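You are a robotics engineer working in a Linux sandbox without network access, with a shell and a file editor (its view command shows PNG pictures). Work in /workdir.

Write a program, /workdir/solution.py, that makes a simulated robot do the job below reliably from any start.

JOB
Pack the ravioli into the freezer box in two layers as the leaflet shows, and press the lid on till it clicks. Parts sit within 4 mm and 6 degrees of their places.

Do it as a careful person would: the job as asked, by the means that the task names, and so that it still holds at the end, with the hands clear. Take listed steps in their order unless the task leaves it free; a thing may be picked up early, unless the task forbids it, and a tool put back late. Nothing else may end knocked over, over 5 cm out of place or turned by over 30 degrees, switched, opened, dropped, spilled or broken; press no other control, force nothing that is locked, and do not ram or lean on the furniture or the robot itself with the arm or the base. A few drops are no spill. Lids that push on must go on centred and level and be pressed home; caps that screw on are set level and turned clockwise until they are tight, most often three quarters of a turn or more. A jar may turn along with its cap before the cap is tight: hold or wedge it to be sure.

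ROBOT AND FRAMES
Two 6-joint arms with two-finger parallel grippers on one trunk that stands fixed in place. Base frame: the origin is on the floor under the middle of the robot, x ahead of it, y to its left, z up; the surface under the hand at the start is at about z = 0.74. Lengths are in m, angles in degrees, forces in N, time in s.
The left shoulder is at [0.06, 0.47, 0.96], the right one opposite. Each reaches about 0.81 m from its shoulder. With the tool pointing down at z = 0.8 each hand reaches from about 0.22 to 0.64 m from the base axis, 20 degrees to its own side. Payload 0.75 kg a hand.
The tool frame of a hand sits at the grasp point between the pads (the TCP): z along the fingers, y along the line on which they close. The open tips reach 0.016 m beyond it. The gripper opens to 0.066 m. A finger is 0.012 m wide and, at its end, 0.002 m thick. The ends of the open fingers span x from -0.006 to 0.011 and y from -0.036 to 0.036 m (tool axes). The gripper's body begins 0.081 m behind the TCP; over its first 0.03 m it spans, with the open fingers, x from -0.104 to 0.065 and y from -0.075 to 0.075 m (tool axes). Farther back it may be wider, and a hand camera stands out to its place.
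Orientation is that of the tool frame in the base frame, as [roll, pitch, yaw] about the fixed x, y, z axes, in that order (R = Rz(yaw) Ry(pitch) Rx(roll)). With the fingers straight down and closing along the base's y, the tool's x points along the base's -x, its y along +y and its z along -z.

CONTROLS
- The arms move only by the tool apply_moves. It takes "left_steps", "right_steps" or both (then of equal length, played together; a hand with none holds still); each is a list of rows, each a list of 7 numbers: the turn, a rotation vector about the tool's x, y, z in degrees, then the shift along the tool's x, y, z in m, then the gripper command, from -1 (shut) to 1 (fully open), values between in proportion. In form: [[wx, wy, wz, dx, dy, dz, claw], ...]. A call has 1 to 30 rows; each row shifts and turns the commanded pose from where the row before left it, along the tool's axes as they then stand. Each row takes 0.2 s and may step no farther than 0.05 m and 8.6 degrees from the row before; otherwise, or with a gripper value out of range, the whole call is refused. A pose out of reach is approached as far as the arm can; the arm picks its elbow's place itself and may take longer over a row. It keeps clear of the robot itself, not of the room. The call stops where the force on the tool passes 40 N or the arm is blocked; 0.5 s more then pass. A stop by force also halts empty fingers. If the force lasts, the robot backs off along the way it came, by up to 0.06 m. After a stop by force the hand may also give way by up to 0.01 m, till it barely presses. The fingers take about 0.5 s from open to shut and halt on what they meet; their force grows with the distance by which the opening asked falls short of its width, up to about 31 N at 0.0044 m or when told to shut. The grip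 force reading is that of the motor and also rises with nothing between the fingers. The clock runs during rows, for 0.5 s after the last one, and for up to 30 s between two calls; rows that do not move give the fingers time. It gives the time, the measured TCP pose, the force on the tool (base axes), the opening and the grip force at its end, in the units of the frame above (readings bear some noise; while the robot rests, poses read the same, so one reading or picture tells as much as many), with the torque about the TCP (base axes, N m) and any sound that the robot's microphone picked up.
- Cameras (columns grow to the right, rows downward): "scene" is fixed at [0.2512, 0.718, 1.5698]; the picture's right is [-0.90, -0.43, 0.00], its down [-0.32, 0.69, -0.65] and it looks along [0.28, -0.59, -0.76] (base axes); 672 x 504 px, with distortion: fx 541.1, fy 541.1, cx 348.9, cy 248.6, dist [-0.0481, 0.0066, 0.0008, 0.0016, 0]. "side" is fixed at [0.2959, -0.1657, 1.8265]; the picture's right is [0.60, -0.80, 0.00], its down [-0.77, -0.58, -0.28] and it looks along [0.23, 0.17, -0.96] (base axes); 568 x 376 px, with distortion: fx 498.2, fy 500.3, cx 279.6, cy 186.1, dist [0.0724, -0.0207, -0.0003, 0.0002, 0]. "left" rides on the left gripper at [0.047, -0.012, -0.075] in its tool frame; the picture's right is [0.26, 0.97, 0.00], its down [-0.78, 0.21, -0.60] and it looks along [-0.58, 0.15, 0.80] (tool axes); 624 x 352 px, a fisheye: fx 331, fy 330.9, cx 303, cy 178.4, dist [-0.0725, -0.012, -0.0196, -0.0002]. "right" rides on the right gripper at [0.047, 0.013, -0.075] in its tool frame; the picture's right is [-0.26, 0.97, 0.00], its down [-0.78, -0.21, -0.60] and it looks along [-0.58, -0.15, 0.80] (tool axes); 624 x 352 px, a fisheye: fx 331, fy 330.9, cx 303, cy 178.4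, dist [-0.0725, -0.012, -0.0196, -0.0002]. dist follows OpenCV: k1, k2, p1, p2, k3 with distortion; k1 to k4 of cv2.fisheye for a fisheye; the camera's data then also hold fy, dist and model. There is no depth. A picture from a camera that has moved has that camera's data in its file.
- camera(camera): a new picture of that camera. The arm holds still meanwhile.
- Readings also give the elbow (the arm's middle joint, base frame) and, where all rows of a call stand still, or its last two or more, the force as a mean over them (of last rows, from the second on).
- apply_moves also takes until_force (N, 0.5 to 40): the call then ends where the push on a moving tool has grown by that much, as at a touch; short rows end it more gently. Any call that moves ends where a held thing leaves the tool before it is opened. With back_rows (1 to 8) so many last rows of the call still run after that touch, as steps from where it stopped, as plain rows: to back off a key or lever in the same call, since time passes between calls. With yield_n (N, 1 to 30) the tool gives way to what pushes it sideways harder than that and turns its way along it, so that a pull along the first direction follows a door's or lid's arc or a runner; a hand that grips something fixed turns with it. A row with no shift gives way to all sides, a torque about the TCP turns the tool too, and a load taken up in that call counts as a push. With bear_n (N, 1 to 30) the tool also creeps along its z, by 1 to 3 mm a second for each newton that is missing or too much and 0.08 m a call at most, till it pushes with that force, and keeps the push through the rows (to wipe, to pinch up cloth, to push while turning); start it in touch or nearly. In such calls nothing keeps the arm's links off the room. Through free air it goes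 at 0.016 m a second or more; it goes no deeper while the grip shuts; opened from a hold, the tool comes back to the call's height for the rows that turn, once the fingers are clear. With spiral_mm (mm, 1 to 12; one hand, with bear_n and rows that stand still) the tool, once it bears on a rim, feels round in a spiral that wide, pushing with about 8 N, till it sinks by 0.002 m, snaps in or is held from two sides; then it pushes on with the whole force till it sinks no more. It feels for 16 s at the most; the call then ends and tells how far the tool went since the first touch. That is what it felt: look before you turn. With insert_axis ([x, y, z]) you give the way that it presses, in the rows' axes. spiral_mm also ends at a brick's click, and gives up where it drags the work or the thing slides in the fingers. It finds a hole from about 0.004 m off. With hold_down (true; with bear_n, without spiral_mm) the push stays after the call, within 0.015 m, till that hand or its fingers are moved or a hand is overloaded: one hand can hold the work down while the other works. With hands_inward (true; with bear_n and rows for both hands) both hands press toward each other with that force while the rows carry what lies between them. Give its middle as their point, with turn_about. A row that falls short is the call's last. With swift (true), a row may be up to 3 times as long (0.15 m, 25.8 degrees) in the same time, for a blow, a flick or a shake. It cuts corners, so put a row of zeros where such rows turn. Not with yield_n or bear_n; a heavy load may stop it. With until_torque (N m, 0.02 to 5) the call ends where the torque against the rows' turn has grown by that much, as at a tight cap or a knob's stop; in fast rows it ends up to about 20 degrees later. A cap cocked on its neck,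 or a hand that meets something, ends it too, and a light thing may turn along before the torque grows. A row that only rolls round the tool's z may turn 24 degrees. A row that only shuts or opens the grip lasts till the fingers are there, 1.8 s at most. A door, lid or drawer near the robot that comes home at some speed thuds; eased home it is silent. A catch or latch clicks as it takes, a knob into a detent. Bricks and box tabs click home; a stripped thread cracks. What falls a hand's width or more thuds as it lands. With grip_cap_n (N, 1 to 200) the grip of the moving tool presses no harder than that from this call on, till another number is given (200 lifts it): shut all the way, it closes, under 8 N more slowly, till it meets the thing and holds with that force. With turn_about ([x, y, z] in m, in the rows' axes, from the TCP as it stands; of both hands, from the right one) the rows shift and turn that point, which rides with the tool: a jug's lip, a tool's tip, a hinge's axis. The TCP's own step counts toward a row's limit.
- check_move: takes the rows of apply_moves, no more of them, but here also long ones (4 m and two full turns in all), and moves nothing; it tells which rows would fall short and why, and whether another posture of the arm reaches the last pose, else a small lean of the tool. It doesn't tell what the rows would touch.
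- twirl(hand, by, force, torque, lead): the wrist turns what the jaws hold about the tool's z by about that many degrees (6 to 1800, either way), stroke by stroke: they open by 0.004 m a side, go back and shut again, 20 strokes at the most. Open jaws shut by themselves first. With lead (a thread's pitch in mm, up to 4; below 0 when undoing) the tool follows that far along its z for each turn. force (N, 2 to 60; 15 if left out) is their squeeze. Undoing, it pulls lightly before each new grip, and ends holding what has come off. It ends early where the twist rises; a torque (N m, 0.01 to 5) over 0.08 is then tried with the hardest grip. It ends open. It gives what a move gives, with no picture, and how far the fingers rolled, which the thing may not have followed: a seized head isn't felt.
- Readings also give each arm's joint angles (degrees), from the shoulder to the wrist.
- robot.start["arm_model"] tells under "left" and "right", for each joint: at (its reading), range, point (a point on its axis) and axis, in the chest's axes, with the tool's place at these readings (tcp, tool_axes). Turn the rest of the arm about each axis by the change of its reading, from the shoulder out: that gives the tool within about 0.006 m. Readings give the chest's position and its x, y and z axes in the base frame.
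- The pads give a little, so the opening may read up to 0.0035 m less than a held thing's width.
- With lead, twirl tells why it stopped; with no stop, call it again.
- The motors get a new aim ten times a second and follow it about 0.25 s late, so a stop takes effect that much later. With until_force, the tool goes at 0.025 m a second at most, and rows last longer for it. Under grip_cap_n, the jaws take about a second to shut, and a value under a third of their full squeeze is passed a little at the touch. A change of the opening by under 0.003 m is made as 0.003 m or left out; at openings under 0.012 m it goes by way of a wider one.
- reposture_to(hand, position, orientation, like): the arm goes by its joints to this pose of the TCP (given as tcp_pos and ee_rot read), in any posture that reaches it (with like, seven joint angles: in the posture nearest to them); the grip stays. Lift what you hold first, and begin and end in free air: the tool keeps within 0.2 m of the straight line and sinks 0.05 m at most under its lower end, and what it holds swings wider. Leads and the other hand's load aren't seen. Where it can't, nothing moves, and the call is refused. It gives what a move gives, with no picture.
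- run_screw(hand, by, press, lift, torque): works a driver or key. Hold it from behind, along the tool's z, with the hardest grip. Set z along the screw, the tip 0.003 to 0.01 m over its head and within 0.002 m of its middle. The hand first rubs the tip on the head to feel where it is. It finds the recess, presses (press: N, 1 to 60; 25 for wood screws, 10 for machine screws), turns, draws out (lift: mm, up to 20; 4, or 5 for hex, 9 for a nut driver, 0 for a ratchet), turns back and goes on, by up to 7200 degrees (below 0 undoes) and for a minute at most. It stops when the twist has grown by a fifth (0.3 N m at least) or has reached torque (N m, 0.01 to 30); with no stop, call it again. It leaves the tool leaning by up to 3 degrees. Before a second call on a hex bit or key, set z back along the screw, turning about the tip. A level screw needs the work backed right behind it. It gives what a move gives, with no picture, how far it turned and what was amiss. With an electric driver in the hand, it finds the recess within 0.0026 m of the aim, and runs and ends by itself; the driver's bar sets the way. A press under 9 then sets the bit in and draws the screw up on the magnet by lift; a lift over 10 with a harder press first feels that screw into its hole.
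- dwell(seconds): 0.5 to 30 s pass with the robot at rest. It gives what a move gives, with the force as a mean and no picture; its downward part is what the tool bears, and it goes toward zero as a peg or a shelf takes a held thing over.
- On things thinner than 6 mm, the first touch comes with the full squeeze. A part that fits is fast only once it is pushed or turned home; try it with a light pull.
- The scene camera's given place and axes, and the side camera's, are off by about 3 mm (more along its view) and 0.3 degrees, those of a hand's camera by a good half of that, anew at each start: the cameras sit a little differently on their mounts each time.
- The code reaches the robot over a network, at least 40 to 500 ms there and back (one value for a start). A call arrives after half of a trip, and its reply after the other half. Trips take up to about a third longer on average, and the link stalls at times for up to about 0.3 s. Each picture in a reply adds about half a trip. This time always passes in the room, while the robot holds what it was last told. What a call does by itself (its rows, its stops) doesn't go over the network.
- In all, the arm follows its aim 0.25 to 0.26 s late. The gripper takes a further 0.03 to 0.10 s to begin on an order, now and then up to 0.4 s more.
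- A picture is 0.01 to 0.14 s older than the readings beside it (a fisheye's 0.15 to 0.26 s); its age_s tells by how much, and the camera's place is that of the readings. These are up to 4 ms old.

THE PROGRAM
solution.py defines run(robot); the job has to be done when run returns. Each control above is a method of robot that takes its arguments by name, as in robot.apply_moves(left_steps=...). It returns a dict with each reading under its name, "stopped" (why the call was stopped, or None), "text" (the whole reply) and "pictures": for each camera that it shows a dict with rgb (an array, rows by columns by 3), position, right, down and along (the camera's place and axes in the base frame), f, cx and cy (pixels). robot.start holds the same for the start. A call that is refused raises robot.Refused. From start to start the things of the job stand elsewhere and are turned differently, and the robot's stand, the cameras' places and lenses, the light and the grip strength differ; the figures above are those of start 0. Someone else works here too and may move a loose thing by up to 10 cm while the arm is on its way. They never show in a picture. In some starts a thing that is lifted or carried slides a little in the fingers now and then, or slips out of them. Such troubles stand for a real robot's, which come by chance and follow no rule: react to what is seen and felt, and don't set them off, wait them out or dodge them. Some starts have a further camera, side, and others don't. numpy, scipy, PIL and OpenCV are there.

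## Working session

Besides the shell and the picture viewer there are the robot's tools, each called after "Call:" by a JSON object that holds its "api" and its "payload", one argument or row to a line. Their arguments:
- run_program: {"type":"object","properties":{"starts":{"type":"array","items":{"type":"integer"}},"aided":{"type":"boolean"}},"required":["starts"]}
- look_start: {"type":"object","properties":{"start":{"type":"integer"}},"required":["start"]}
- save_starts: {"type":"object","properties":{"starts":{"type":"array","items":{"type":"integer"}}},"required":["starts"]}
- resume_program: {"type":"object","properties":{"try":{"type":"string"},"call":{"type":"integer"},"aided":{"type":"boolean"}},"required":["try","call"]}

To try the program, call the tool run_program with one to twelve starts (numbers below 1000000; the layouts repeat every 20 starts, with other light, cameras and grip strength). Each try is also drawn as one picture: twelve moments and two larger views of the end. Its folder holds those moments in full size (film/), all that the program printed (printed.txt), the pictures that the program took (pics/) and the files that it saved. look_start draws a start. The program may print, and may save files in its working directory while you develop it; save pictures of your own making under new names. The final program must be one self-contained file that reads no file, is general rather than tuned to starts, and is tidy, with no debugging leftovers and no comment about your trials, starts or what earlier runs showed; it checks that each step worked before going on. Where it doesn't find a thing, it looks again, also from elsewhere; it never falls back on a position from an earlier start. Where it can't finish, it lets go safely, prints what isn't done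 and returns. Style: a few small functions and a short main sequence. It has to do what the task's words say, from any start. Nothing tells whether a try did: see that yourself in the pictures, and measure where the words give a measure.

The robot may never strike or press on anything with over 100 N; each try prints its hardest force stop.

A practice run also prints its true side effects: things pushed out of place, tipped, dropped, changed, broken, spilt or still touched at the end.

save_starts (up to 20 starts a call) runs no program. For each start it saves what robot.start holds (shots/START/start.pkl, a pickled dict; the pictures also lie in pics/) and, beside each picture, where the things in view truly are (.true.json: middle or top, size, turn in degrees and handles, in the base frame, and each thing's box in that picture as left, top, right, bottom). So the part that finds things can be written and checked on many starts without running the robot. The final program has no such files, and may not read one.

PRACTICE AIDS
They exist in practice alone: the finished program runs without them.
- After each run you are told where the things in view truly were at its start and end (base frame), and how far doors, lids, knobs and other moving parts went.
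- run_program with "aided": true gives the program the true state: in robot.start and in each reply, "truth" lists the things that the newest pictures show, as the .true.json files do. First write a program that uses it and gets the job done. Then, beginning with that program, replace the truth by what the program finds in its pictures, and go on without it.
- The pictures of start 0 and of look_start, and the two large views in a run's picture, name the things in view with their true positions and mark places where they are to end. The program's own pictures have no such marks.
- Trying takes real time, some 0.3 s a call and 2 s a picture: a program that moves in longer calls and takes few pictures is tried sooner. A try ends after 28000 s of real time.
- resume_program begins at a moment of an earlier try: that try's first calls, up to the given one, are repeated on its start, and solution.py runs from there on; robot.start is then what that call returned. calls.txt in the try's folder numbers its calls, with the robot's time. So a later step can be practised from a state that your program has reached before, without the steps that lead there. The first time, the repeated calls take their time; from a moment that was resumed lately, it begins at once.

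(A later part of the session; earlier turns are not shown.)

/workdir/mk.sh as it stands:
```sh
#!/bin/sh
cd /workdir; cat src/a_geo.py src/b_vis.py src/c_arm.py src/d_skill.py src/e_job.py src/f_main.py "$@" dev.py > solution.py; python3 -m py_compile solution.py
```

Call:
{"api": "run_program", "payload": {
  "starts": [212,213,214,215,216,217,218,219,220,221,222,223],
  "aided": false
}}

```text
start 212: the program ran to its end; ended at 1358 s after 675 calls; force stops 0; side effects: none; picture: runs/031_start212/film.png
truly, at the start (base frame, m): freezer box middle [0.525, -0.1, 0.779], turned -90.0 degrees; long divider middle [0.35, -0.1, 0.763], turned -90.0 degrees; short divider middle [0.395, -0.022, 0.763], turned -90.0 degrees; short divider middle [0.395, -0.178, 0.763], turned -90.0 degrees; box shelf middle [0.397, -0.36, 0.765], turned -88.0 degrees; orange raviolo middle [0.431, 0.189, 0.761], turned 132.0 degrees; orange raviolo middle [0.361, 0.315, 0.761], turned 97.0 degrees; orange raviolo middle [0.543, 0.363, 0.749], turned -78.0 degrees; orange raviolo middle [0.6, 0.07, 0.761], turned -29.0 degrees; orange raviolo middle [0.524, 0.224, 0.761], turned -66.0 degrees; orange raviolo middle [0.69, 0.31, 0.749], turned -137.0 degrees; green raviolo middle [0.449, 0.296, 0.761], turned 36.0 degrees; pink raviolo middle [0.404, 0.097, 0.761], turned -158.0 degrees; green raviolo middle [0.616, 0.157, 0.761], turned 95.0 degrees; green raviolo middle [0.514, 0.057, 0.761], turned 37.0 degrees; pink raviolo middle [0.355, 0.189, 0.761], turned 19.0 degrees
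truly, at the end (base frame, m): freezer box middle [0.557, -0.395, 0.779], turned -90.0 degrees; long divider middle [0.557, -0.395, 0.767], turned -90.0 degrees; short divider middle [0.557, -0.364, 0.767], turned -180.0 degrees; short divider middle [0.557, -0.426, 0.767], turned -180.0 degrees; box shelf middle [0.556, -0.395, 0.791], turned -90.0 degrees; orange raviolo middle [0.525, -0.395, 0.765], turned -159.0 degrees; orange raviolo middle [0.525, -0.458, 0.765], turned -122.0 degrees; orange raviolo middle [0.524, -0.332, 0.765], turned -20.0 degrees; orange raviolo middle [0.589, -0.332, 0.765], turned -32.0 degrees; orange raviolo middle [0.588, -0.396, 0.765], turned -102.0 degrees; orange raviolo middle [0.589, -0.457, 0.765], turned 131.0 degrees; green raviolo middle [0.587, -0.333, 0.79], turned 113.0 degrees; pink raviolo middle [0.588, -0.394, 0.79], turned -162.0 degrees; green raviolo middle [0.525, -0.334, 0.79], turned 93.0 degrees; green raviolo middle [0.525, -0.456, 0.79], turned 136.0 degrees; pink raviolo middle [0.526, -0.394, 0.79], turned 22.0 degrees
The box is packed and its lid has clicked.

start 213: the program ran to its end; ended at 1324 s after 741 calls; force stops 0; side effects: none; picture: runs/031_start213/film.png
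truly, at the start (base frame, m): freezer box middle [0.475, -0.1, 0.779], turned -90.0 degrees; long divider middle [0.3, -0.1, 0.763], turned -90.0 degrees; short divider middle [0.345, -0.022, 0.763], turned -90.0 degrees; short divider middle [0.345, -0.178, 0.763], turned -90.0 degrees; box shelf middle [0.347, -0.36, 0.765], turned -88.0 degrees; orange raviolo middle [0.269, 0.206, 0.761], turned 49.0 degrees; orange raviolo middle [0.298, 0.128, 0.761], turned -56.0 degrees; orange raviolo middle [0.531, 0.37, 0.749], turned -10.0 degrees; orange raviolo middle [0.55, 0.048, 0.761], turned 28.0 degrees; orange raviolo middle [0.307, 0.292, 0.761], turned -129.0 degrees; orange raviolo middle [0.648, 0.194, 0.749], turned 110.0 degrees; green raviolo middle [0.449, 0.199, 0.761], turned 15.0 degrees; pink raviolo middle [0.445, 0.074, 0.761], turned -75.0 degrees; green raviolo middle [0.528, 0.125, 0.761], turned 95.0 degrees; green raviolo middle [0.271, 0.044, 0.761], turned 41.0 degrees; pink raviolo middle [0.392, 0.274, 0.761], turned 48.0 degrees
truly, at the end (base frame, m): freezer box middle [0.518, -0.416, 0.779], turned -89.0 degrees; long divider middle [0.517, -0.415, 0.767], turned -89.0 degrees; short divider middle [0.517, -0.385, 0.767], turned -179.0 degrees; short divider middle [0.518, -0.447, 0.767], turned -179.0 degrees; box shelf middle [0.517, -0.415, 0.791], turned -89.0 degrees; orange raviolo middle [0.487, -0.478, 0.765], turned 91.0 degrees; orange raviolo middle [0.484, -0.353, 0.765], turned -87.0 degrees; orange raviolo middle [0.549, -0.417, 0.765], turned 0.0 degrees; orange raviolo middle [0.485, -0.415, 0.765], turned 58.0 degrees; orange raviolo middle [0.55, -0.478, 0.765], turned -160.0 degrees; orange raviolo middle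 [0.549, -0.353, 0.765], turned 95.0 degrees; green raviolo middle [0.548, -0.355, 0.79], turned 25.0 degrees; pink raviolo middle [0.486, -0.416, 0.79], turned -58.0 degrees; green raviolo middle [0.486, -0.355, 0.79], turned -8.0 degrees; pink raviolo middle [0.548, -0.416, 0.79], turned 53.0 degrees; green raviolo middle [0.487, -0.478, 0.79], turned -105.0 degrees
the box slipped out of the fingers
the pink raviolo is not where it was
the pink raviolo slipped out of the fingers
The box is packed and its lid has clicked.

start 214: the program ran to its end; ended at 1317 s after 713 calls; force stops 0; side effects: none; picture: runs/031_start214/film.png
truly, at the start (base frame, m): freezer box middle [0.475, -0.1, 0.779], turned -90.0 degrees; long divider middle [0.3, -0.1, 0.763], turned -90.0 degrees; short divider middle [0.345, -0.022, 0.763], turned -90.0 degrees; short divider middle [0.345, -0.178, 0.763], turned -90.0 degrees; box shelf middle [0.347, -0.36, 0.765], turned -88.0 degrees; orange raviolo middle [0.292, 0.297, 0.761], turned 22.0 degrees; orange raviolo middle [0.39, 0.329, 0.761], turned -45.0 degrees; orange raviolo middle [0.54, 0.398, 0.749], turned 50.0 degrees; orange raviolo middle [0.55, 0.07, 0.761], turned -29.0 degrees; orange raviolo middle [0.472, 0.239, 0.761], turned 122.0 degrees; orange raviolo middle [0.649, 0.22, 0.749], turned -74.0 degrees; green raviolo middle [0.419, 0.156, 0.761], turned 58.0 degrees; pink raviolo middle [0.415, 0.05, 0.761], turned -9.0 degrees; green raviolo middle [0.55, 0.148, 0.761], turned -51.0 degrees; green raviolo middle [0.303, 0.086, 0.761], turned -54.0 degrees; pink raviolo middle [0.281, 0.181, 0.761], turned -50.0 degrees
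truly, at the end (base frame, m): freezer box middle [0.492, -0.396, 0.779], turned -91.0 degrees; long divider middle [0.492, -0.396, 0.767], turned -91.0 degrees; short divider middle [0.492, -0.365, 0.767], turned 179.0 degrees; short divider middle [0.491, -0.427, 0.767], turned 179.0 degrees; box shelf middle [0.491, -0.396, 0.791], turned -91.0 degrees; orange raviolo middle [0.459, -0.459, 0.765], turned 80.0 degrees; orange raviolo middle [0.46, -0.396, 0.765], turned 42.0 degrees; orange raviolo middle [0.524, -0.334, 0.765], turned -22.0 degrees; orange raviolo middle [0.523, -0.397, 0.765], turned 88.0 degrees; orange raviolo middle [0.46, -0.334, 0.765], turned -99.0 degrees; green raviolo middle [0.521, -0.458, 0.79], turned 36.0 degrees; pink raviolo middle [0.522, -0.396, 0.79], turned -1.0 degrees; green raviolo middle [0.461, -0.335, 0.79], turned -51.0 degrees; green raviolo middle [0.523, -0.334, 0.79], turned -46.0 degrees; pink raviolo middle [0.46, -0.395, 0.79], turned -82.0 degrees; green raviolo middle [0.459, -0.456, 0.79], turned 28.0 degrees
the green raviolo slipped out of the fingers
The box is packed and its lid has clicked.

start 215: the program ran to its end; ended at 1355 s after 819 calls; force stops 0; side effects: none; picture: runs/031_start215/film.png
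truly, at the start (base frame, m): freezer box middle [0.54, 0.003, 0.779], turned -179.0 degrees; long divider middle [0.35, -0.05, 0.763], turned -90.0 degrees; short divider middle [0.395, 0.028, 0.763], turned -90.0 degrees; short divider middle [0.395, -0.128, 0.763], turned -90.0 degrees; box shelf middle [0.397, -0.31, 0.765], turned -88.0 degrees; orange raviolo middle [0.338, 0.196, 0.761], turned 110.0 degrees; orange raviolo middle [0.327, 0.3, 0.761], turned 31.0 degrees; orange raviolo middle [0.525, 0.372, 0.761], turned 49.0 degrees; orange raviolo middle [0.6, 0.12, 0.761], turned -29.0 degrees; orange raviolo middle [0.524, 0.274, 0.761], turned -66.0 degrees; orange raviolo middle [0.658, 0.274, 0.755], turned -104.0 degrees; green raviolo middle [0.523, 0.195, 0.761], turned -9.0 degrees; pink raviolo middle [0.446, 0.119, 0.761], turned -26.0 degrees; green raviolo middle [0.6, 0.198, 0.761], turned -51.0 degrees; green raviolo middle [0.523, 0.121, 0.761], turned -17.0 degrees; pink raviolo middle [0.433, 0.341, 0.761], turned 23.0 degrees
truly, at the end (base frame, m): freezer box middle [0.546, -0.337, 0.779], turned 90.0 degrees; long divider middle [0.545, -0.338, 0.767], turned -90.0 degrees; short divider middle [0.545, -0.369, 0.767], turned -180.0 degrees; box shelf middle [0.546, -0.338, 0.791], turned -90.0 degrees; orange raviolo middle [0.576, -0.275, 0.765], turned 103.0 degrees; orange raviolo middle [0.514, -0.275, 0.765], turned 13.0 degrees; orange raviolo middle [0.578, -0.337, 0.765], turned 67.0 degrees; orange raviolo middle [0.578, -0.4, 0.765], turned -91.0 degrees; orange raviolo middle [0.514, -0.339, 0.765], turned -8.0 degrees; orange raviolo middle [0.514, -0.401, 0.765], turned -6.0 degrees; green raviolo middle [0.577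, -0.398, 0.79], turned -75.0 degrees; pink raviolo middle [0.577, -0.336, 0.79], turned -46.0 degrees; green raviolo middle [0.514, -0.4, 0.79], turned 53.0 degrees; green raviolo middle [0.574, -0.275, 0.79], turned 13.0 degrees; pink raviolo middle [0.514, -0.339, 0.79], turned 123.0 degrees; green raviolo middle [0.513, -0.277, 0.79], turned 46.0 degrees
the orange raviolo is off its place
the orange raviolo is off its place
the orange raviolo is off its place
the green raviolo is off its place
the green raviolo is off its place
The box is packed and its lid has clicked.

start 216: the program ran to its end; ended at 1471 s after 801 calls; force stops 0; side effects: none; picture: runs/031_start216/film.png
truly, at the start (base frame, m): freezer box middle [0.48, -0.03, 0.779], turned -105.0 degrees; long divider middle [0.3, 0.0, 0.763], turned -90.0 degrees; short divider middle [0.345, 0.078, 0.763], turned -90.0 degrees; short divider middle [0.345, -0.078, 0.763], turned -90.0 degrees; box shelf middle [0.347, -0.26, 0.765], turned -88.0 degrees; orange raviolo middle [0.428, 0.431, 0.761], turned 75.0 degrees; orange raviolo middle [0.296, 0.244, 0.761], turned 169.0 degrees; orange raviolo middle [0.544, 0.486, 0.749], turned 100.0 degrees; orange raviolo middle [0.55, 0.171, 0.761], turned -29.0 degrees; orange raviolo middle [0.474, 0.324, 0.761], turned -66.0 degrees; orange raviolo middle [0.548, 0.321, 0.761], turned -29.0 degrees; green raviolo middle [0.286, 0.314, 0.761], turned -110.0 degrees; pink raviolo middle [0.396, 0.169, 0.761], turned -26.0 degrees; green raviolo middle [0.55, 0.248, 0.761], turned -51.0 degrees; green raviolo middle [0.473, 0.171, 0.761], turned -17.0 degrees; pink raviolo middle [0.326, 0.408, 0.761], turned 125.0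 degrees
truly, at the end (base frame, m): freezer box middle [0.511, -0.298, 0.779], turned -91.0 degrees; long divider middle [0.511, -0.298, 0.767], turned -91.0 degrees; short divider middle [0.512, -0.267, 0.767], turned 179.0 degrees; short divider middle [0.511, -0.329, 0.767], turned 179.0 degrees; box shelf middle [0.51, -0.298, 0.791], turned -91.0 degrees; orange raviolo middle [0.478, -0.296, 0.765], turned -175.0 degrees; orange raviolo middle [0.477, -0.36, 0.765], turned -128.0 degrees; orange raviolo middle [0.541, -0.362, 0.765], turned -46.0 degrees; orange raviolo middle [0.479, -0.235, 0.765], turned -65.0 degrees; orange raviolo middle [0.543, -0.299, 0.765], turned -117.0 degrees; orange raviolo middle [0.543, -0.237, 0.765], turned -7.0 degrees; green raviolo middle [0.479, -0.359, 0.79], turned -58.0 degrees; pink raviolo middle [0.541, -0.3, 0.79], turned -40.0 degrees; green raviolo middle [0.541, -0.359, 0.79], turned -59.0 degrees; green raviolo middle [0.48, -0.237, 0.79], turned 28.0 degrees; freezer box lid middle [0.511, -0.298, 0.812], turned 89.0 degrees
the orange raviolo is off its place
the orange raviolo is off its place
the pink raviolo is not where it was
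the pink raviolo is off its place
The box is packed and its lid has clicked.

start 217: the program ran to its end; ended at 1420 s after 770 calls; force stops 0; side effects: none; picture: runs/031_start217/film.png
truly, at the start (base frame, m): freezer box middle [0.472, -0.031, 0.779], turned 7.0 degrees; long divider middle [0.3, -0.05, 0.763], turned -90.0 degrees; short divider middle [0.345, 0.028, 0.763], turned -90.0 degrees; short divider middle [0.345, -0.128, 0.763], turned -90.0 degrees; box shelf middle [0.347, -0.31, 0.765], turned -88.0 degrees; orange raviolo middle [0.373, 0.355, 0.761], turned 80.0 degrees; orange raviolo middle [0.352, 0.232, 0.761], turned -67.0 degrees; orange raviolo middle [0.481, 0.381, 0.761], turned -170.0 degrees; orange raviolo middle [0.55, 0.121, 0.761], turned -29.0 degrees; orange raviolo middle [0.434, 0.283, 0.761], turned -154.0 degrees; orange raviolo middle [0.634, 0.399, 0.749], turned 31.0 degrees; green raviolo middle [0.473, 0.195, 0.761], turned -9.0 degrees; pink raviolo middle [0.287, 0.132, 0.761], turned -21.0 degrees; green raviolo middle [0.646, 0.205, 0.749], turned -143.0 degrees; green raviolo middle [0.473, 0.121, 0.761], turned -17.0 degrees; pink raviolo middle [0.279, 0.24, 0.761], turned -66.0 degrees
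truly, at the end (base frame, m): freezer box middle [0.505, -0.353, 0.779], turned 91.0 degrees; long divider middle [0.504, -0.353, 0.767], turned -89.0 degrees; short divider middle [0.504, -0.322, 0.767], turned -179.0 degrees; short divider middle [0.505, -0.385, 0.767], turned -180.0 degrees; box shelf middle [0.504, -0.353, 0.791], turned -90.0 degrees; orange raviolo middle [0.471, -0.417, 0.765], turned -157.0 degrees; orange raviolo middle [0.536, -0.291, 0.765], turned -30.0 degrees; orange raviolo middle [0.471, -0.354, 0.765], turned -95.0 degrees; orange raviolo middle [0.471, -0.291, 0.765], turned -51.0 degrees; orange raviolo middle [0.537, -0.354, 0.765], turned -176.0 degrees; orange raviolo middle [0.537, -0.418, 0.765], turned -38.0 degrees; green raviolo middle [0.537, -0.414, 0.79], turned -30.0 degrees; pink raviolo middle [0.536, -0.354, 0.79], turned -61.0 degrees; green raviolo middle [0.472, -0.293, 0.79], turned -145.0 degrees; green raviolo middle [0.474, -0.417, 0.79], turned 77.0 degrees; pink raviolo middle [0.472, -0.353, 0.79], turned -87.0 degrees
the orange raviolo is off its place
the orange raviolo is off its place
the green raviolo is off its place
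The box is packed and its lid has clicked.

start 218: the program ran to its end; ended at 1388 s after 807 calls; force stops 0; side effects: none; picture: runs/031_start218/film.png
truly, at the start (base frame, m): freezer box middle [0.503, 0.071, 0.779], turned -98.0 degrees; long divider middle [0.35, 0.05, 0.763], turned -90.0 degrees; short divider middle [0.395, 0.128, 0.763], turned -90.0 degrees; short divider middle [0.395, -0.028, 0.763], turned -90.0 degrees; box shelf middle [0.397, -0.21, 0.765], turned -88.0 degrees; orange raviolo middle [0.35, 0.443, 0.761], turned 90.0 degrees; orange raviolo middle [0.484, 0.499, 0.757], turned 106.0 degrees; orange raviolo middle [0.594, 0.542, 0.749], turned 7.0 degrees; orange raviolo middle [0.566, 0.228, 0.761], turned -178.0 degrees; orange raviolo middle [0.301, 0.314, 0.756], turned 78.0 degrees; orange raviolo middle [0.673, 0.506, 0.749], turned -163.0 degrees; green raviolo middle [0.521, 0.314, 0.761], turned 112.0 degrees; pink raviolo middle [0.494, 0.22, 0.761], turned -166.0 degrees; green raviolo middle [0.62, 0.309, 0.761], turned 126.0 degrees; green raviolo middle [0.346, 0.201, 0.761], turned -1.0 degrees; pink raviolo middle [0.418, 0.478, 0.761], turned -5.0 degrees
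truly, at the end (base frame, m): freezer box middle [0.554, -0.254, 0.779], turned -91.0 degrees; long divider middle [0.554, -0.254, 0.767], turned -92.0 degrees; short divider middle [0.555, -0.223, 0.767], turned 179.0 degrees; short divider middle [0.552, -0.285, 0.767], turned 179.0 degrees; box shelf middle [0.553, -0.255, 0.791], turned -91.0 degrees; orange raviolo middle [0.587, -0.191, 0.765], turned -40.0 degrees; orange raviolo middle [0.584, -0.256, 0.765], turned 142.0 degrees; orange raviolo middle [0.585, -0.316, 0.765], turned -122.0 degrees; orange raviolo middle [0.524, -0.191, 0.765], turned 178.0 degrees; orange raviolo middle [0.519, -0.313, 0.765], turned 149.0 degrees; orange raviolo middle [0.521, -0.253, 0.765], turned -122.0 degrees; green raviolo middle [0.585, -0.195, 0.79], turned 43.0 degrees; pink raviolo middle [0.522, -0.252, 0.79], turned -124.0 degrees; green raviolo middle [0.523, -0.192, 0.79], turned 122.0 degrees; green raviolo middle [0.52, -0.313, 0.79], turned 69.0 degrees; pink raviolo middle [0.584, -0.255, 0.79], turned -150.0 degrees
the long divider does not go down
the orange raviolo was not gripped
the orange raviolo is off its place
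The box is packed and its lid has clicked.

start 219: the program ran to its end; ended at 1258 s after 718 calls; force stops 0; side effects: none; picture: runs/031_start219/film.png
truly, at the start (base frame, m): freezer box middle [0.535, 0.003, 0.779], turned -168.0 degrees; long divider middle [0.35, 0.0, 0.763], turned -90.0 degrees; short divider middle [0.395, 0.078, 0.763], turned -90.0 degrees; short divider middle [0.395, -0.078, 0.763], turned -90.0 degrees; box shelf middle [0.397, -0.26, 0.765], turned -88.0 degrees; orange raviolo middle [0.354, 0.371, 0.761], turned 157.0 degrees; orange raviolo middle [0.481, 0.247, 0.761], turned 108.0 degrees; orange raviolo middle [0.673, 0.35, 0.749], turned -10.0 degrees; orange raviolo middle [0.607, 0.141, 0.761], turned -62.0 degrees; orange raviolo middle [0.438, 0.447, 0.758], turned -178.0 degrees; orange raviolo middle [0.603, 0.407, 0.761], turned -107.0 degrees; green raviolo middle [0.33, 0.263, 0.761], turned 67.0 degrees; pink raviolo middle [0.446, 0.169, 0.761], turned -26.0 degrees; green raviolo middle [0.665, 0.25, 0.749], turned -99.0 degrees; green raviolo middle [0.529, 0.141, 0.761], turned 168.0 degrees; pink raviolo middle [0.3, 0.129, 0.756], turned -91.0 degrees
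truly, at the end (base frame, m): freezer box middle [0.565, -0.304, 0.779], turned -89.0 degrees; long divider middle [0.565, -0.304, 0.767], turned -89.0 degrees; short divider middle [0.564, -0.273, 0.767], turned -179.0 degrees; short divider middle [0.565, -0.335, 0.767], turned -179.0 degrees; box shelf middle [0.565, -0.304, 0.791], turned -89.0 degrees; orange raviolo middle [0.598, -0.366, 0.765], turned 23.0 degrees; orange raviolo middle [0.531, -0.241, 0.765], turned 131.0 degrees; orange raviolo middle [0.597, -0.303, 0.765], turned -55.0 degrees; orange raviolo middle [0.532, -0.367, 0.765], turned 47.0 degrees; orange raviolo middle [0.596, -0.24, 0.765], turned 175.0 degrees; orange raviolo middle [0.53, -0.304, 0.765], turned -122.0 degrees; green raviolo middle [0.533, -0.366, 0.79], turned 153.0 degrees; pink raviolo middle [0.596, -0.302, 0.79], turned -42.0 degrees; green raviolo middle [0.594, -0.241, 0.79], turned 171.0 degrees; green raviolo middle [0.531, -0.243, 0.79], turned -156.0 degrees; pink raviolo middle [0.532, -0.304, 0.79], turned -50.0 degrees
the orange raviolo is off its place
The box is packed and its lid has clicked.

start 220: the program ran to its end; ended at 1251 s after 697 calls; force stops 0; side effects: none; picture: runs/031_start220/film.png
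truly, at the start (base frame, m): freezer box middle [0.575, 0.0, 0.779], turned -90.0 degrees; long divider middle [0.4, 0.0, 0.763], turned -90.0 degrees; short divider middle [0.445, 0.078, 0.763], turned -90.0 degrees; short divider middle [0.445, -0.078, 0.763], turned -90.0 degrees; box shelf middle [0.447, -0.26, 0.765], turned -88.0 degrees; orange raviolo middle [0.489, 0.452, 0.757], turned -160.0 degrees; orange raviolo middle [0.544, 0.244, 0.761], turned 120.0 degrees; orange raviolo middle [0.735, 0.334, 0.749], turned -34.0 degrees; orange raviolo middle [0.629, 0.168, 0.761], turned -177.0 degrees; orange raviolo middle [0.524, 0.355, 0.761], turned -66.0 degrees; orange raviolo middle [0.605, 0.321, 0.761], turned 90.0 degrees; green raviolo middle [0.382, 0.254, 0.761], turned 86.0 degrees; pink raviolo middle [0.516, 0.16, 0.761], turned -31.0 degrees; green raviolo middle [0.65, 0.248, 0.761], turned -51.0 degrees; green raviolo middle [0.388, 0.178, 0.761], turned -20.0 degrees; pink raviolo middle [0.378, 0.366, 0.761], turned 54.0 degrees
truly, at the end (base frame, m): freezer box middle [0.59, -0.299, 0.779], turned -90.0 degrees; long divider middle [0.589, -0.299, 0.767], turned -90.0 degrees; short divider middle [0.59, -0.268, 0.767], turned 180.0 degrees; short divider middle [0.589, -0.33, 0.767], turned 180.0 degrees; box shelf middle [0.59, -0.3, 0.791], turned 90.0 degrees; orange raviolo middle [0.558, -0.298, 0.765], turned -43.0 degrees; orange raviolo middle [0.621, -0.361, 0.765], turned 47.0 degrees; orange raviolo middle [0.555, -0.237, 0.765], turned -13.0 degrees; orange raviolo middle [0.557, -0.361, 0.765], turned -61.0 degrees; orange raviolo middle [0.622, -0.236, 0.765], turned -111.0 degrees; orange raviolo middle [0.623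, -0.298, 0.765], turned 72.0 degrees; green raviolo middle [0.619, -0.359, 0.79], turned -6.0 degrees; pink raviolo middle [0.618, -0.299, 0.79], turned -56.0 degrees; green raviolo middle [0.62, -0.239, 0.79], turned -58.0 degrees; green raviolo middle [0.559, -0.36, 0.79], turned 56.0 degrees; pink raviolo middle [0.558, -0.299, 0.79], turned 90.0 degrees
The box is packed and its lid has clicked.

start 221: the program ran to its end; ended at 1220 s after 752 calls; force stops 0; side effects: none; picture: runs/031_start221/film.png
truly, at the start (base frame, m): freezer box middle [0.526, -0.02, 0.779], turned 21.0 degrees; long divider middle [0.345, 0.003, 0.763], turned -90.0 degrees; short divider middle [0.39, 0.081, 0.763], turned -90.0 degrees; short divider middle [0.389, -0.075, 0.763], turned -90.0 degrees; box shelf middle [0.391, -0.257, 0.765], turned -88.0 degrees; orange raviolo middle [0.511, 0.399, 0.761], turned -1.0 degrees; orange raviolo middle [0.359, 0.395, 0.761], turned -35.0 degrees; orange raviolo middle [0.676, 0.429, 0.749], turned -26.0 degrees; orange raviolo middle [0.58, 0.17, 0.761], turned 118.0 degrees; orange raviolo middle [0.398, 0.263, 0.761], turned 140.0 degrees; orange raviolo middle [0.578, 0.367, 0.761], turned 5.0 degrees; green raviolo middle [0.295, 0.254, 0.756], turned 89.0 degrees; pink raviolo middle [0.47, 0.176, 0.761], turned 28.0 degrees; green raviolo middle [0.596, 0.25, 0.761], turned -51.0 degrees; green raviolo middle [0.331, 0.148, 0.761], turned 110.0 degrees; pink raviolo middle [0.505, 0.274, 0.761], turned -133.0 degrees
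truly, at the end (base frame, m): freezer box middle [0.559, -0.294, 0.779], turned 90.0 degrees; long divider middle [0.558, -0.294, 0.767], turned -90.0 degrees; short divider middle [0.558, -0.263, 0.767], turned 180.0 degrees; short divider middle [0.558, -0.325, 0.767], turned 180.0 degrees; box shelf middle [0.559, -0.294, 0.791], turned -90.0 degrees; orange raviolo middle [0.592, -0.294, 0.765], turned -9.0 degrees; orange raviolo middle [0.591, -0.356, 0.765], turned -161.0 degrees; orange raviolo middle [0.591, -0.231, 0.765], turned -118.0 degrees; orange raviolo middle [0.526, -0.358, 0.765], turned 4.0 degrees; orange raviolo middle [0.527, -0.232, 0.765], turned -156.0 degrees; orange raviolo middle [0.525, -0.295, 0.765], turned 45.0 degrees; green raviolo middle [0.59, -0.355, 0.79], turned -16.0 degrees; pink raviolo middle [0.527, -0.295, 0.79], turned 97.0 degrees; green raviolo middle [0.589, -0.232, 0.79], turned -126.0 degrees; green raviolo middle [0.527, -0.357, 0.79], turned -178.0 degrees; pink raviolo middle [0.591, -0.294, 0.79], turned -170.0 degrees
the orange raviolo is not where it was
the pink raviolo is off its place
The box is packed and its lid has clicked.

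start 222: the program ran to its end; ended at 1220 s after 716 calls; force stops 0; side effects: none; picture: runs/031_start222/film.png
truly, at the start (base frame, m): freezer box middle [0.438, -0.049, 0.779], turned 87.0 degrees; long divider middle [0.293, -0.041, 0.763], turned -90.0 degrees; short divider middle [0.338, 0.037, 0.763], turned -90.0 degrees; short divider middle [0.337, -0.119, 0.763], turned -90.0 degrees; box shelf middle [0.338, -0.301, 0.765], turned -88.0 degrees; orange raviolo middle [0.284, 0.29, 0.761], turned -53.0 degrees; orange raviolo middle [0.396, 0.219, 0.761], turned -78.0 degrees; orange raviolo middle [0.498, 0.381, 0.761], turned -103.0 degrees; orange raviolo middle [0.543, 0.128, 0.761], turned -29.0 degrees; orange raviolo middle [0.469, 0.282, 0.761], turned -66.0 degrees; orange raviolo middle [0.543, 0.278, 0.761], turned -29.0 degrees; green raviolo middle [0.388, 0.289, 0.761], turned 13.0 degrees; pink raviolo middle [0.299, 0.147, 0.761], turned 87.0 degrees; green raviolo middle [0.544, 0.206, 0.761], turned -51.0 degrees; green raviolo middle [0.469, 0.153, 0.761], turned 94.0 degrees; pink raviolo middle [0.343, 0.409, 0.757], turned -31.0 degrees
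truly, at the end (base frame, m): freezer box middle [0.501, -0.328, 0.779], turned 90.0 degrees; long divider middle [0.501, -0.328, 0.767], turned -90.0 degrees; short divider middle [0.5, -0.297, 0.767], turned 180.0 degrees; short divider middle [0.5, -0.359, 0.767], turned 180.0 degrees; box shelf middle [0.499, -0.329, 0.791], turned -90.0 degrees; orange raviolo middle [0.469, -0.391, 0.765], turned -29.0 degrees; orange raviolo middle [0.466, -0.329, 0.765], turned -54.0 degrees; orange raviolo middle [0.532, -0.391, 0.765], turned -73.0 degrees; orange raviolo middle [0.532, -0.329, 0.765], turned -62.0 degrees; orange raviolo middle [0.532, -0.265, 0.765], turned -27.0 degrees; pink raviolo middle [0.532, -0.327, 0.79], turned 23.0 degrees; green raviolo middle [0.468, -0.268, 0.79], turned -87.0 degrees; green raviolo middle [0.47, -0.389, 0.79], turned 172.0 degrees; pink raviolo middle [0.469, -0.328, 0.79], turned 47.0 degrees; green raviolo middle [0.532, -0.388, 0.79], turned -101.0 degrees; freezer box lid middle [0.501, -0.328, 0.812], turned 90.0 degrees
the orange raviolo is off its place
the orange raviolo is off its place
The box is packed and its lid has clicked.

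start 223: the program ran to its end; ended at 1354 s after 774 calls; force stops 0; side effects: none; picture: runs/031_start223/film.png
truly, at the start (base frame, m): freezer box middle [0.526, -0.173, 0.779], turned 63.0 degrees; long divider middle [0.35, -0.15, 0.763], turned -90.0 degrees; short divider middle [0.395, -0.072, 0.763], turned -90.0 degrees; short divider middle [0.395, -0.228, 0.763], turned -90.0 degrees; box shelf middle [0.397, -0.41, 0.765], turned -88.0 degrees; orange raviolo middle [0.364, 0.3, 0.757], turned 172.0 degrees; orange raviolo middle [0.303, -0.03, 0.757], turned 105.0 degrees; orange raviolo middle [0.527, 0.274, 0.761], turned -10.0 degrees; orange raviolo middle [0.559, 0.018, 0.761], turned 84.0 degrees; orange raviolo middle [0.445, 0.304, 0.756], turned -118.0 degrees; orange raviolo middle [0.66, 0.214, 0.749], turned -173.0 degrees; green raviolo middle [0.319, 0.188, 0.761], turned 17.0 degrees; pink raviolo middle [0.446, 0.019, 0.761], turned -26.0 degrees; green raviolo middle [0.616, 0.086, 0.761], turned -109.0 degrees; green raviolo middle [0.348, 0.057, 0.761], turned -13.0 degrees; pink raviolo middle [0.447, 0.184, 0.761], turned -178.0 degrees
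truly, at the end (base frame, m): freezer box middle [0.537, -0.483, 0.779], turned 73.0 degrees; long divider middle [0.537, -0.484, 0.767], turned -107.0 degrees; short divider middle [0.545, -0.454, 0.767], turned 163.0 degrees; short divider middle [0.527, -0.513, 0.767], turned -17.0 degrees; box shelf middle [0.537, -0.483, 0.791], turned -106.0 degrees; orange raviolo middle [0.487, -0.535, 0.765], turned -87.0 degrees; orange raviolo middle [0.566, -0.494, 0.765], turned 47.0 degrees; orange raviolo middle [0.505, -0.474, 0.765], turned 49.0 degrees; orange raviolo middle [0.523, -0.414, 0.765], turned 67.0 degrees; orange raviolo middle [0.55, -0.553, 0.765], turned -94.0 degrees; orange raviolo middle [0.584, -0.433, 0.765], turned 165.0 degrees; green raviolo middle [0.488, -0.534, 0.79], turned 27.0 degrees; pink raviolo middle [0.506, -0.476, 0.79], turned -7.0 degrees; green raviolo middle [0.582, -0.435, 0.79], turned -145.0 degrees; green raviolo middle [0.523, -0.417, 0.79], turned -60.0 degrees; pink raviolo middle [0.566, -0.493, 0.79], turned -136.0 degrees
the short divider does not go down
the short divider does not go down
the short divider does not go down
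the short divider does not go down
the orange raviolo slipped out of the fingers
the orange raviolo slipped out of the fingers
The box is packed and its lid has clicked.
```

```bash
cd /workdir && cp solution.py old/final_031.py && cp -r src old/src12 && cat > end031.txt <<'EOF'
212:B 557 -395 779 -90;L 557 -395 767 -90;S 557 -364 767 -180;S 557 -426 767 -180;H 556 -395 791 -90;o 525 -395 765;o 525 -458 765;o 524 -332 765;o 589 -332 765;o 588 -396 765;o 589 -457 765;g 587 -333 790;p 588 -394 790;g 525 -334 790;g 525 -456 790;p 526 -394 790
213:B 518 -416 779 -89;L 517 -415 767 -89;S 517 -385 767 -179;S 518 -447 767 -179;H 517 -415 791 -89;o 487 -478 765;o 484 -353 765;o 549 -417 765;o 485 -415 765;o 550 -478 765;o 549 -353 765;g 548 -355 790;p 486 -416 790;g 486 -355 790;p 548 -416 790;g 487 -478 790
214:B 492 -396 779 -91;L 492 -396 767 -91;S 492 -365 767 179;S 491 -427 767 179;H 491 -396 791 -91;o 459 -459 765;o 460 -396 765;o 524 -334 765;o 523 -397 765;o 460 -334 765;g 521 -458 790;p 522 -396 790;g 461 -335 790;g 523 -334 790;p 460 -395 790;g 459 -456 790
215:B 546 -337 779 90;L 545 -338 767 -90;S 545 -369 767 -180;H 546 -338 791 -90;o 576 -275 765;o 514 -275 765;o 578 -337 765;o 578 -400 765;o 514 -339 765;o 514 -401 765;g 577 -398 790;p 577 -336 790;g 514 -400 790;g 574 -275 790;p 514 -339 790;g 513 -277 790
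216:B 511 -298 779 -91;L 511 -298 767 -91;S 512 -267 767 179;S 511 -329 767 179;H 510 -298 791 -91;o 478 -296 765;o 477 -360 765;o 541 -362 765;o 479 -235 765;o 543 -299 765;o 543 -237 765;g 479 -359 790;p 541 -300 790;g 541 -359 790;g 480 -237 790;D 511 -298 812 89
217:B 505 -353 779 91;L 504 -353 767 -89;S 504 -322 767 -179;S 505 -385 767 -180;H 504 -353 791 -90;o 471 -417 765;o 536 -291 765;o 471 -354 765;o 471 -291 765;o 537 -354 765;o 537 -418 765;g 537 -414 790;p 536 -354 790;g 472 -293 790;g 474 -417 790;p 472 -353 790
218:B 554 -254 779 -91;L 554 -254 767 -92;S 555 -223 767 179;S 552 -285 767 179;H 553 -255 791 -91;o 587 -191 765;o 584 -256 765;o 585 -316 765;o 524 -191 765;o 519 -313 765;o 521 -253 765;g 585 -195 790;p 522 -252 790;g 523 -192 790;g 520 -313 790;p 584 -255 790
219:B 565 -304 779 -89;L 565 -304 767 -89;S 564 -273 767 -179;S 565 -335 767 -179;H 565 -304 791 -89;o 598 -366 765;o 531 -241 765;o 597 -303 765;o 532 -367 765;o 596 -240 765;o 530 -304 765;g 533 -366 790;p 596 -302 790;g 594 -241 790;g 531 -243 790;p 532 -304 790
220:B 590 -299 779 -90;L 589 -299 767 -90;S 590 -268 767 180;S 589 -330 767 180;H 590 -300 791 90;o 558 -298 765;o 621 -361 765;o 555 -237 765;o 557 -361 765;o 622 -236 765;o 623 -298 765;g 619 -359 790;p 618 -299 790;g 620 -239 790;g 559 -360 790;p 558 -299 790
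221:B 559 -294 779 90;L 558 -294 767 -90;S 558 -263 767 180;S 558 -325 767 180;H 559 -294 791 -90;o 592 -294 765;o 591 -356 765;o 591 -231 765;o 526 -358 765;o 527 -232 765;o 525 -295 765;g 590 -355 790;p 527 -295 790;g 589 -232 790;g 527 -357 790;p 591 -294 790
222:B 501 -328 779 90;L 501 -328 767 -90;S 500 -297 767 180;S 500 -359 767 180;H 499 -329 791 -90;o 469 -391 765;o 466 -329 765;o 532 -391 765;o 532 -329 765;o 532 -265 765;p 532 -327 790;g 468 -268 790;g 470 -389 790;p 469 -328 790;g 532 -388 790;D 501 -328 812 90
223:B 537 -483 779 73;L 537 -484 767 -107;S 545 -454 767 163;S 527 -513 767 -17;H 537 -483 791 -106;o 487 -535 765;o 566 -494 765;o 505 -474 765;o 523 -414 765;o 550 -553 765;o 584 -433 765;g 488 -534 790;p 506 -476 790;g 582 -435 790;g 523 -417 790;p 566 -493 790
EOF
python3 chk.py end031.txt; ls runs/031_start223/pics | head -60 | tr '\n' ' '
```

```text
212 L0.0 S0.0 S0.0 H1.0 o0.0 o1.0 o1.4 o1.0 o1.4 o0.0 g1.4 p1.0 g0.9 g0.9 p1.0 | worst 1.4 mm, 0.0 deg, dz 0
213 L1.4 S0.5 S0.5 H1.4 o0.6 o1.8 o1.8 o1.9 o1.2 o0.5 g0.8 p1.0 g0.4 p1.3 g0.9 | worst 1.9 mm, 0.0 deg, dz 0
214 L0.0 S0.5 S0.5 H1.0 o1.6 o0.6 o1.2 o1.1 o1.2 g1.1 p1.3 g1.2 g1.8 p0.9 g1.0 | worst 1.8 mm, 0.0 deg, dz 0
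215 L1.4 S1.4 H1.0 o2.0 o0.0 o0.0 o1.0 o2.0 o2.0 g0.4 p1.0 g1.9 g3.3 p2.2 g2.2 | worst 3.3 mm, 0.0 deg, dz 0
216 L0.0 S0.5 S0.5 H1.0 o1.8 o1.1 o1.7 o1.2 o0.4 o1.2 g0.4 p1.9 g0.8 g1.2 D0.0 | worst 1.9 mm, 0.0 deg, dz 0
217 L1.0 S0.6 S1.1 H1.0 o3.2 o0.5 o2.1 o1.3 o1.4 o3.5 g0.1 p1.4 g1.4 g2.4 p1.8 | worst 3.5 mm, 0.7 deg, dz 0
218 L0.0 S0.3 S1.3 H1.4 o1.8 o2.4 o0.9 o0.6 o2.7 o1.0 g2.2 p1.5 g1.2 g2.1 p1.2 | worst 2.7 mm, 0.7 deg, dz 0
219 L0.0 S0.5 S0.5 H0.0 o0.6 o1.8 o0.4 o2.1 o1.5 o3.1 g1.9 p1.5 g1.6 g1.8 p1.9 | worst 3.1 mm, 0.0 deg, dz 0
220 L1.0 S0.0 S1.0 H1.0 o1.0 o1.0 o3.0 o1.0 o1.0 o1.4 g2.6 p3.2 g1.8 g0.4 p0.8 | worst 3.2 mm, 0.0 deg, dz 0
221 L1.0 S1.0 S1.0 H0.0 o1.0 o0.0 o1.0 o2.2 o0.0 o2.2 g0.4 p1.3 g1.4 g1.9 p0.8 | worst 2.2 mm, 0.0 deg, dz 0
222 L0.0 S1.0 S1.0 H2.2 o1.0 o3.2 o1.4 o1.4 o1.4 p1.0 g2.2 g0.4 p0.8 g1.3 D0.0 | worst 3.2 mm, 0.0 deg, dz 0
223 L1.0 S1.1 S1.1 H0.0 o2.4 o2.5 o1.4 o1.2 o1.4 o1.5 g2.0 p2.2 g3.0 g2.4 p1.4 | worst 3.0 mm, 0.7 deg, dz 0
000_left.json 000_left.png 000_right.json 000_right.png 000_scene.json 000_scene.png 000_side.json 000_side.png 003_right.json 003_right.png 006_right.json 006_right.png 009_right.json 009_right.png 023_right.json 023_right.png 025_right.json 025_right.png 027_right.json 027_right.png 040_right.json 040_right.png 042_right.json 042_right.png 045_right.json 045_right.png 047_right.json 047_right.png 052_right.json 052_right.png 055_right.json 055_right.png 057_right.json 057_right.png 061_right.json 061_right.png 072_right.json 072_right.png 075_right.json 075_right.png 077_right.json 077_right.png 080_right.json 080_right.png 082_right.json 082_right.png 089_right.json 089_right.png 092_right.json 092_right.png 094_right.json 094_right.png 098_right.json 098_right.png 106_right.json 106_right.png 108_right.json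 108_right.png 111_right.json 111_right.png 
```

View /workdir/runs/031_start223/film.png

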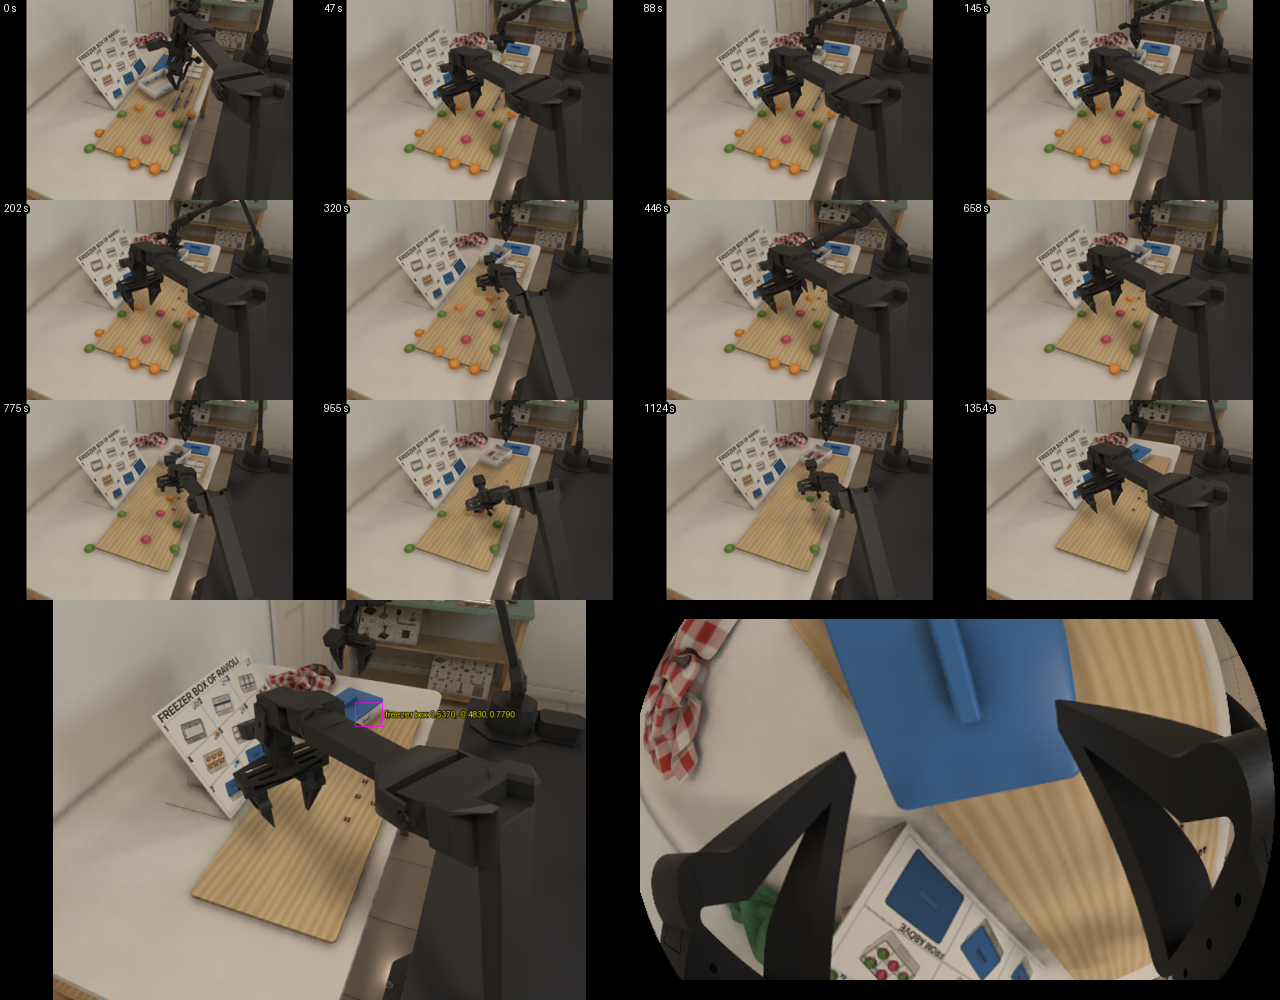

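```bash
cd /workdir && python3 - <<'EOF'
import cv2,glob,numpy as np
F=[f for f in sorted(glob.glob('runs/031_start223/pics/*_right.png'),key=lambda f:int(f.split('/')[-1].split('_')[0])) if 76<=int(f.split('/')[-1].split('_')[0])<=235]
print(len(F)); T=[]
for f in F[:36]:
    a=cv2.resize(cv2.imread(f),(312,176),interpolation=cv2.INTER_AREA); cv2.putText(a,f.split('/')[-1][:3],(3,16),0,0.55,(0,255,255),2); T.append(a)
while len(T)%6: T.append(T[0]*0)
cv2.imwrite('v/a.png',np.vstack([np.hstack(T[i:i+6]) for i in range(0,len(T),6)]))
EOF
```

```text
34
```

View /workdir/v/a.png

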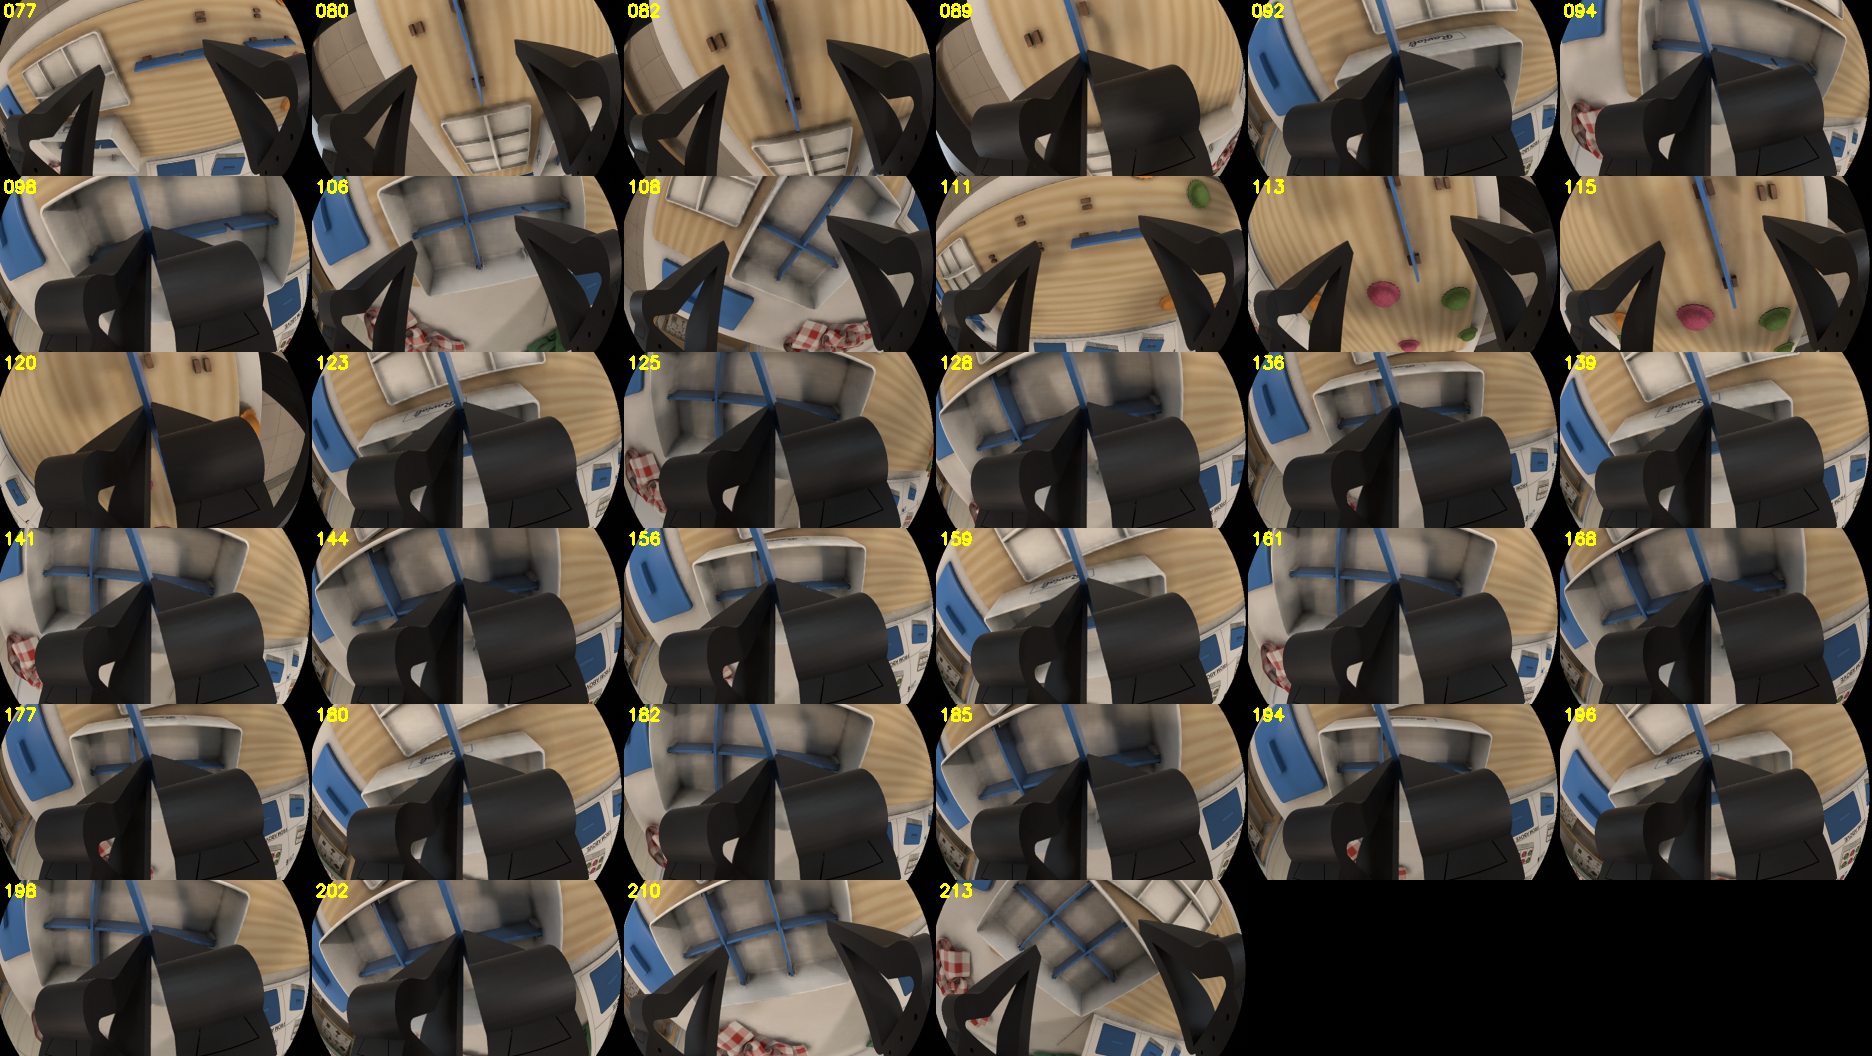

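```bash
cd /workdir && cat e2.py && ./mk.sh e2.py
```

```text
def wanted(name): return 'room' in name or 'box' in name or 'divider' in name
```

Call:
{"api": "run_program", "payload": {
  "starts": [223],
  "aided": true
}}

```text
start 223: the program ran to its end; ended at 195 s after 112 calls; force stops 0; side effects: none; picture: runs/032_start223/film.png
truly, at the start (base frame, m): freezer box middle [0.526, -0.173, 0.779], turned 63.0 degrees; long divider middle [0.35, -0.15, 0.763], turned -90.0 degrees; short divider middle [0.395, -0.072, 0.763], turned -90.0 degrees; short divider middle [0.395, -0.228, 0.763], turned -90.0 degrees; box shelf middle [0.397, -0.41, 0.765], turned -88.0 degrees; orange raviolo middle [0.364, 0.3, 0.757], turned 172.0 degrees; orange raviolo middle [0.303, -0.03, 0.757], turned 105.0 degrees; orange raviolo middle [0.527, 0.274, 0.761], turned -10.0 degrees; orange raviolo middle [0.559, 0.018, 0.761], turned 84.0 degrees; orange raviolo middle [0.445, 0.304, 0.756], turned -118.0 degrees; orange raviolo middle [0.66, 0.214, 0.749], turned -173.0 degrees; green raviolo middle [0.319, 0.188, 0.761], turned 17.0 degrees; pink raviolo middle [0.446, 0.019, 0.761], turned -26.0 degrees; green raviolo middle [0.616, 0.086, 0.761], turned -109.0 degrees; green raviolo middle [0.348, 0.057, 0.761], turned -13.0 degrees; pink raviolo middle [0.447, 0.184, 0.761], turned -178.0 degrees
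truly, at the end (base frame, m): freezer box middle [0.545, -0.448, 0.779], turned 90.0 degrees; long divider middle [0.545, -0.448, 0.767], turned -90.0 degrees; short divider middle [0.546, -0.417, 0.767], turned 180.0 degrees; short divider middle [0.546, -0.478, 0.767], turned 0.0 degrees; box shelf middle [0.397, -0.41, 0.765], turned -88.0 degrees; orange raviolo middle [0.364, 0.3, 0.757], turned 171.0 degrees; orange raviolo middle [0.303, -0.03, 0.757], turned 105.0 degrees; orange raviolo middle [0.527, 0.274, 0.761], turned -10.0 degrees; orange raviolo middle [0.559, 0.018, 0.761], turned 84.0 degrees; orange raviolo middle [0.445, 0.305, 0.756], turned -118.0 degrees; orange raviolo middle [0.66, 0.214, 0.749], turned -173.0 degrees; green raviolo middle [0.319, 0.188, 0.761], turned 17.0 degrees; pink raviolo middle [0.446, 0.019, 0.761], turned -26.0 degrees; green raviolo middle [0.616, 0.086, 0.761], turned -109.0 degrees; green raviolo middle [0.348, 0.057, 0.761], turned -13.0 degrees; pink raviolo middle [0.447, 0.184, 0.761], turned -178.0 degrees
[111] The box is packed and its lid has clicked.
[112] END clock 194.1
```

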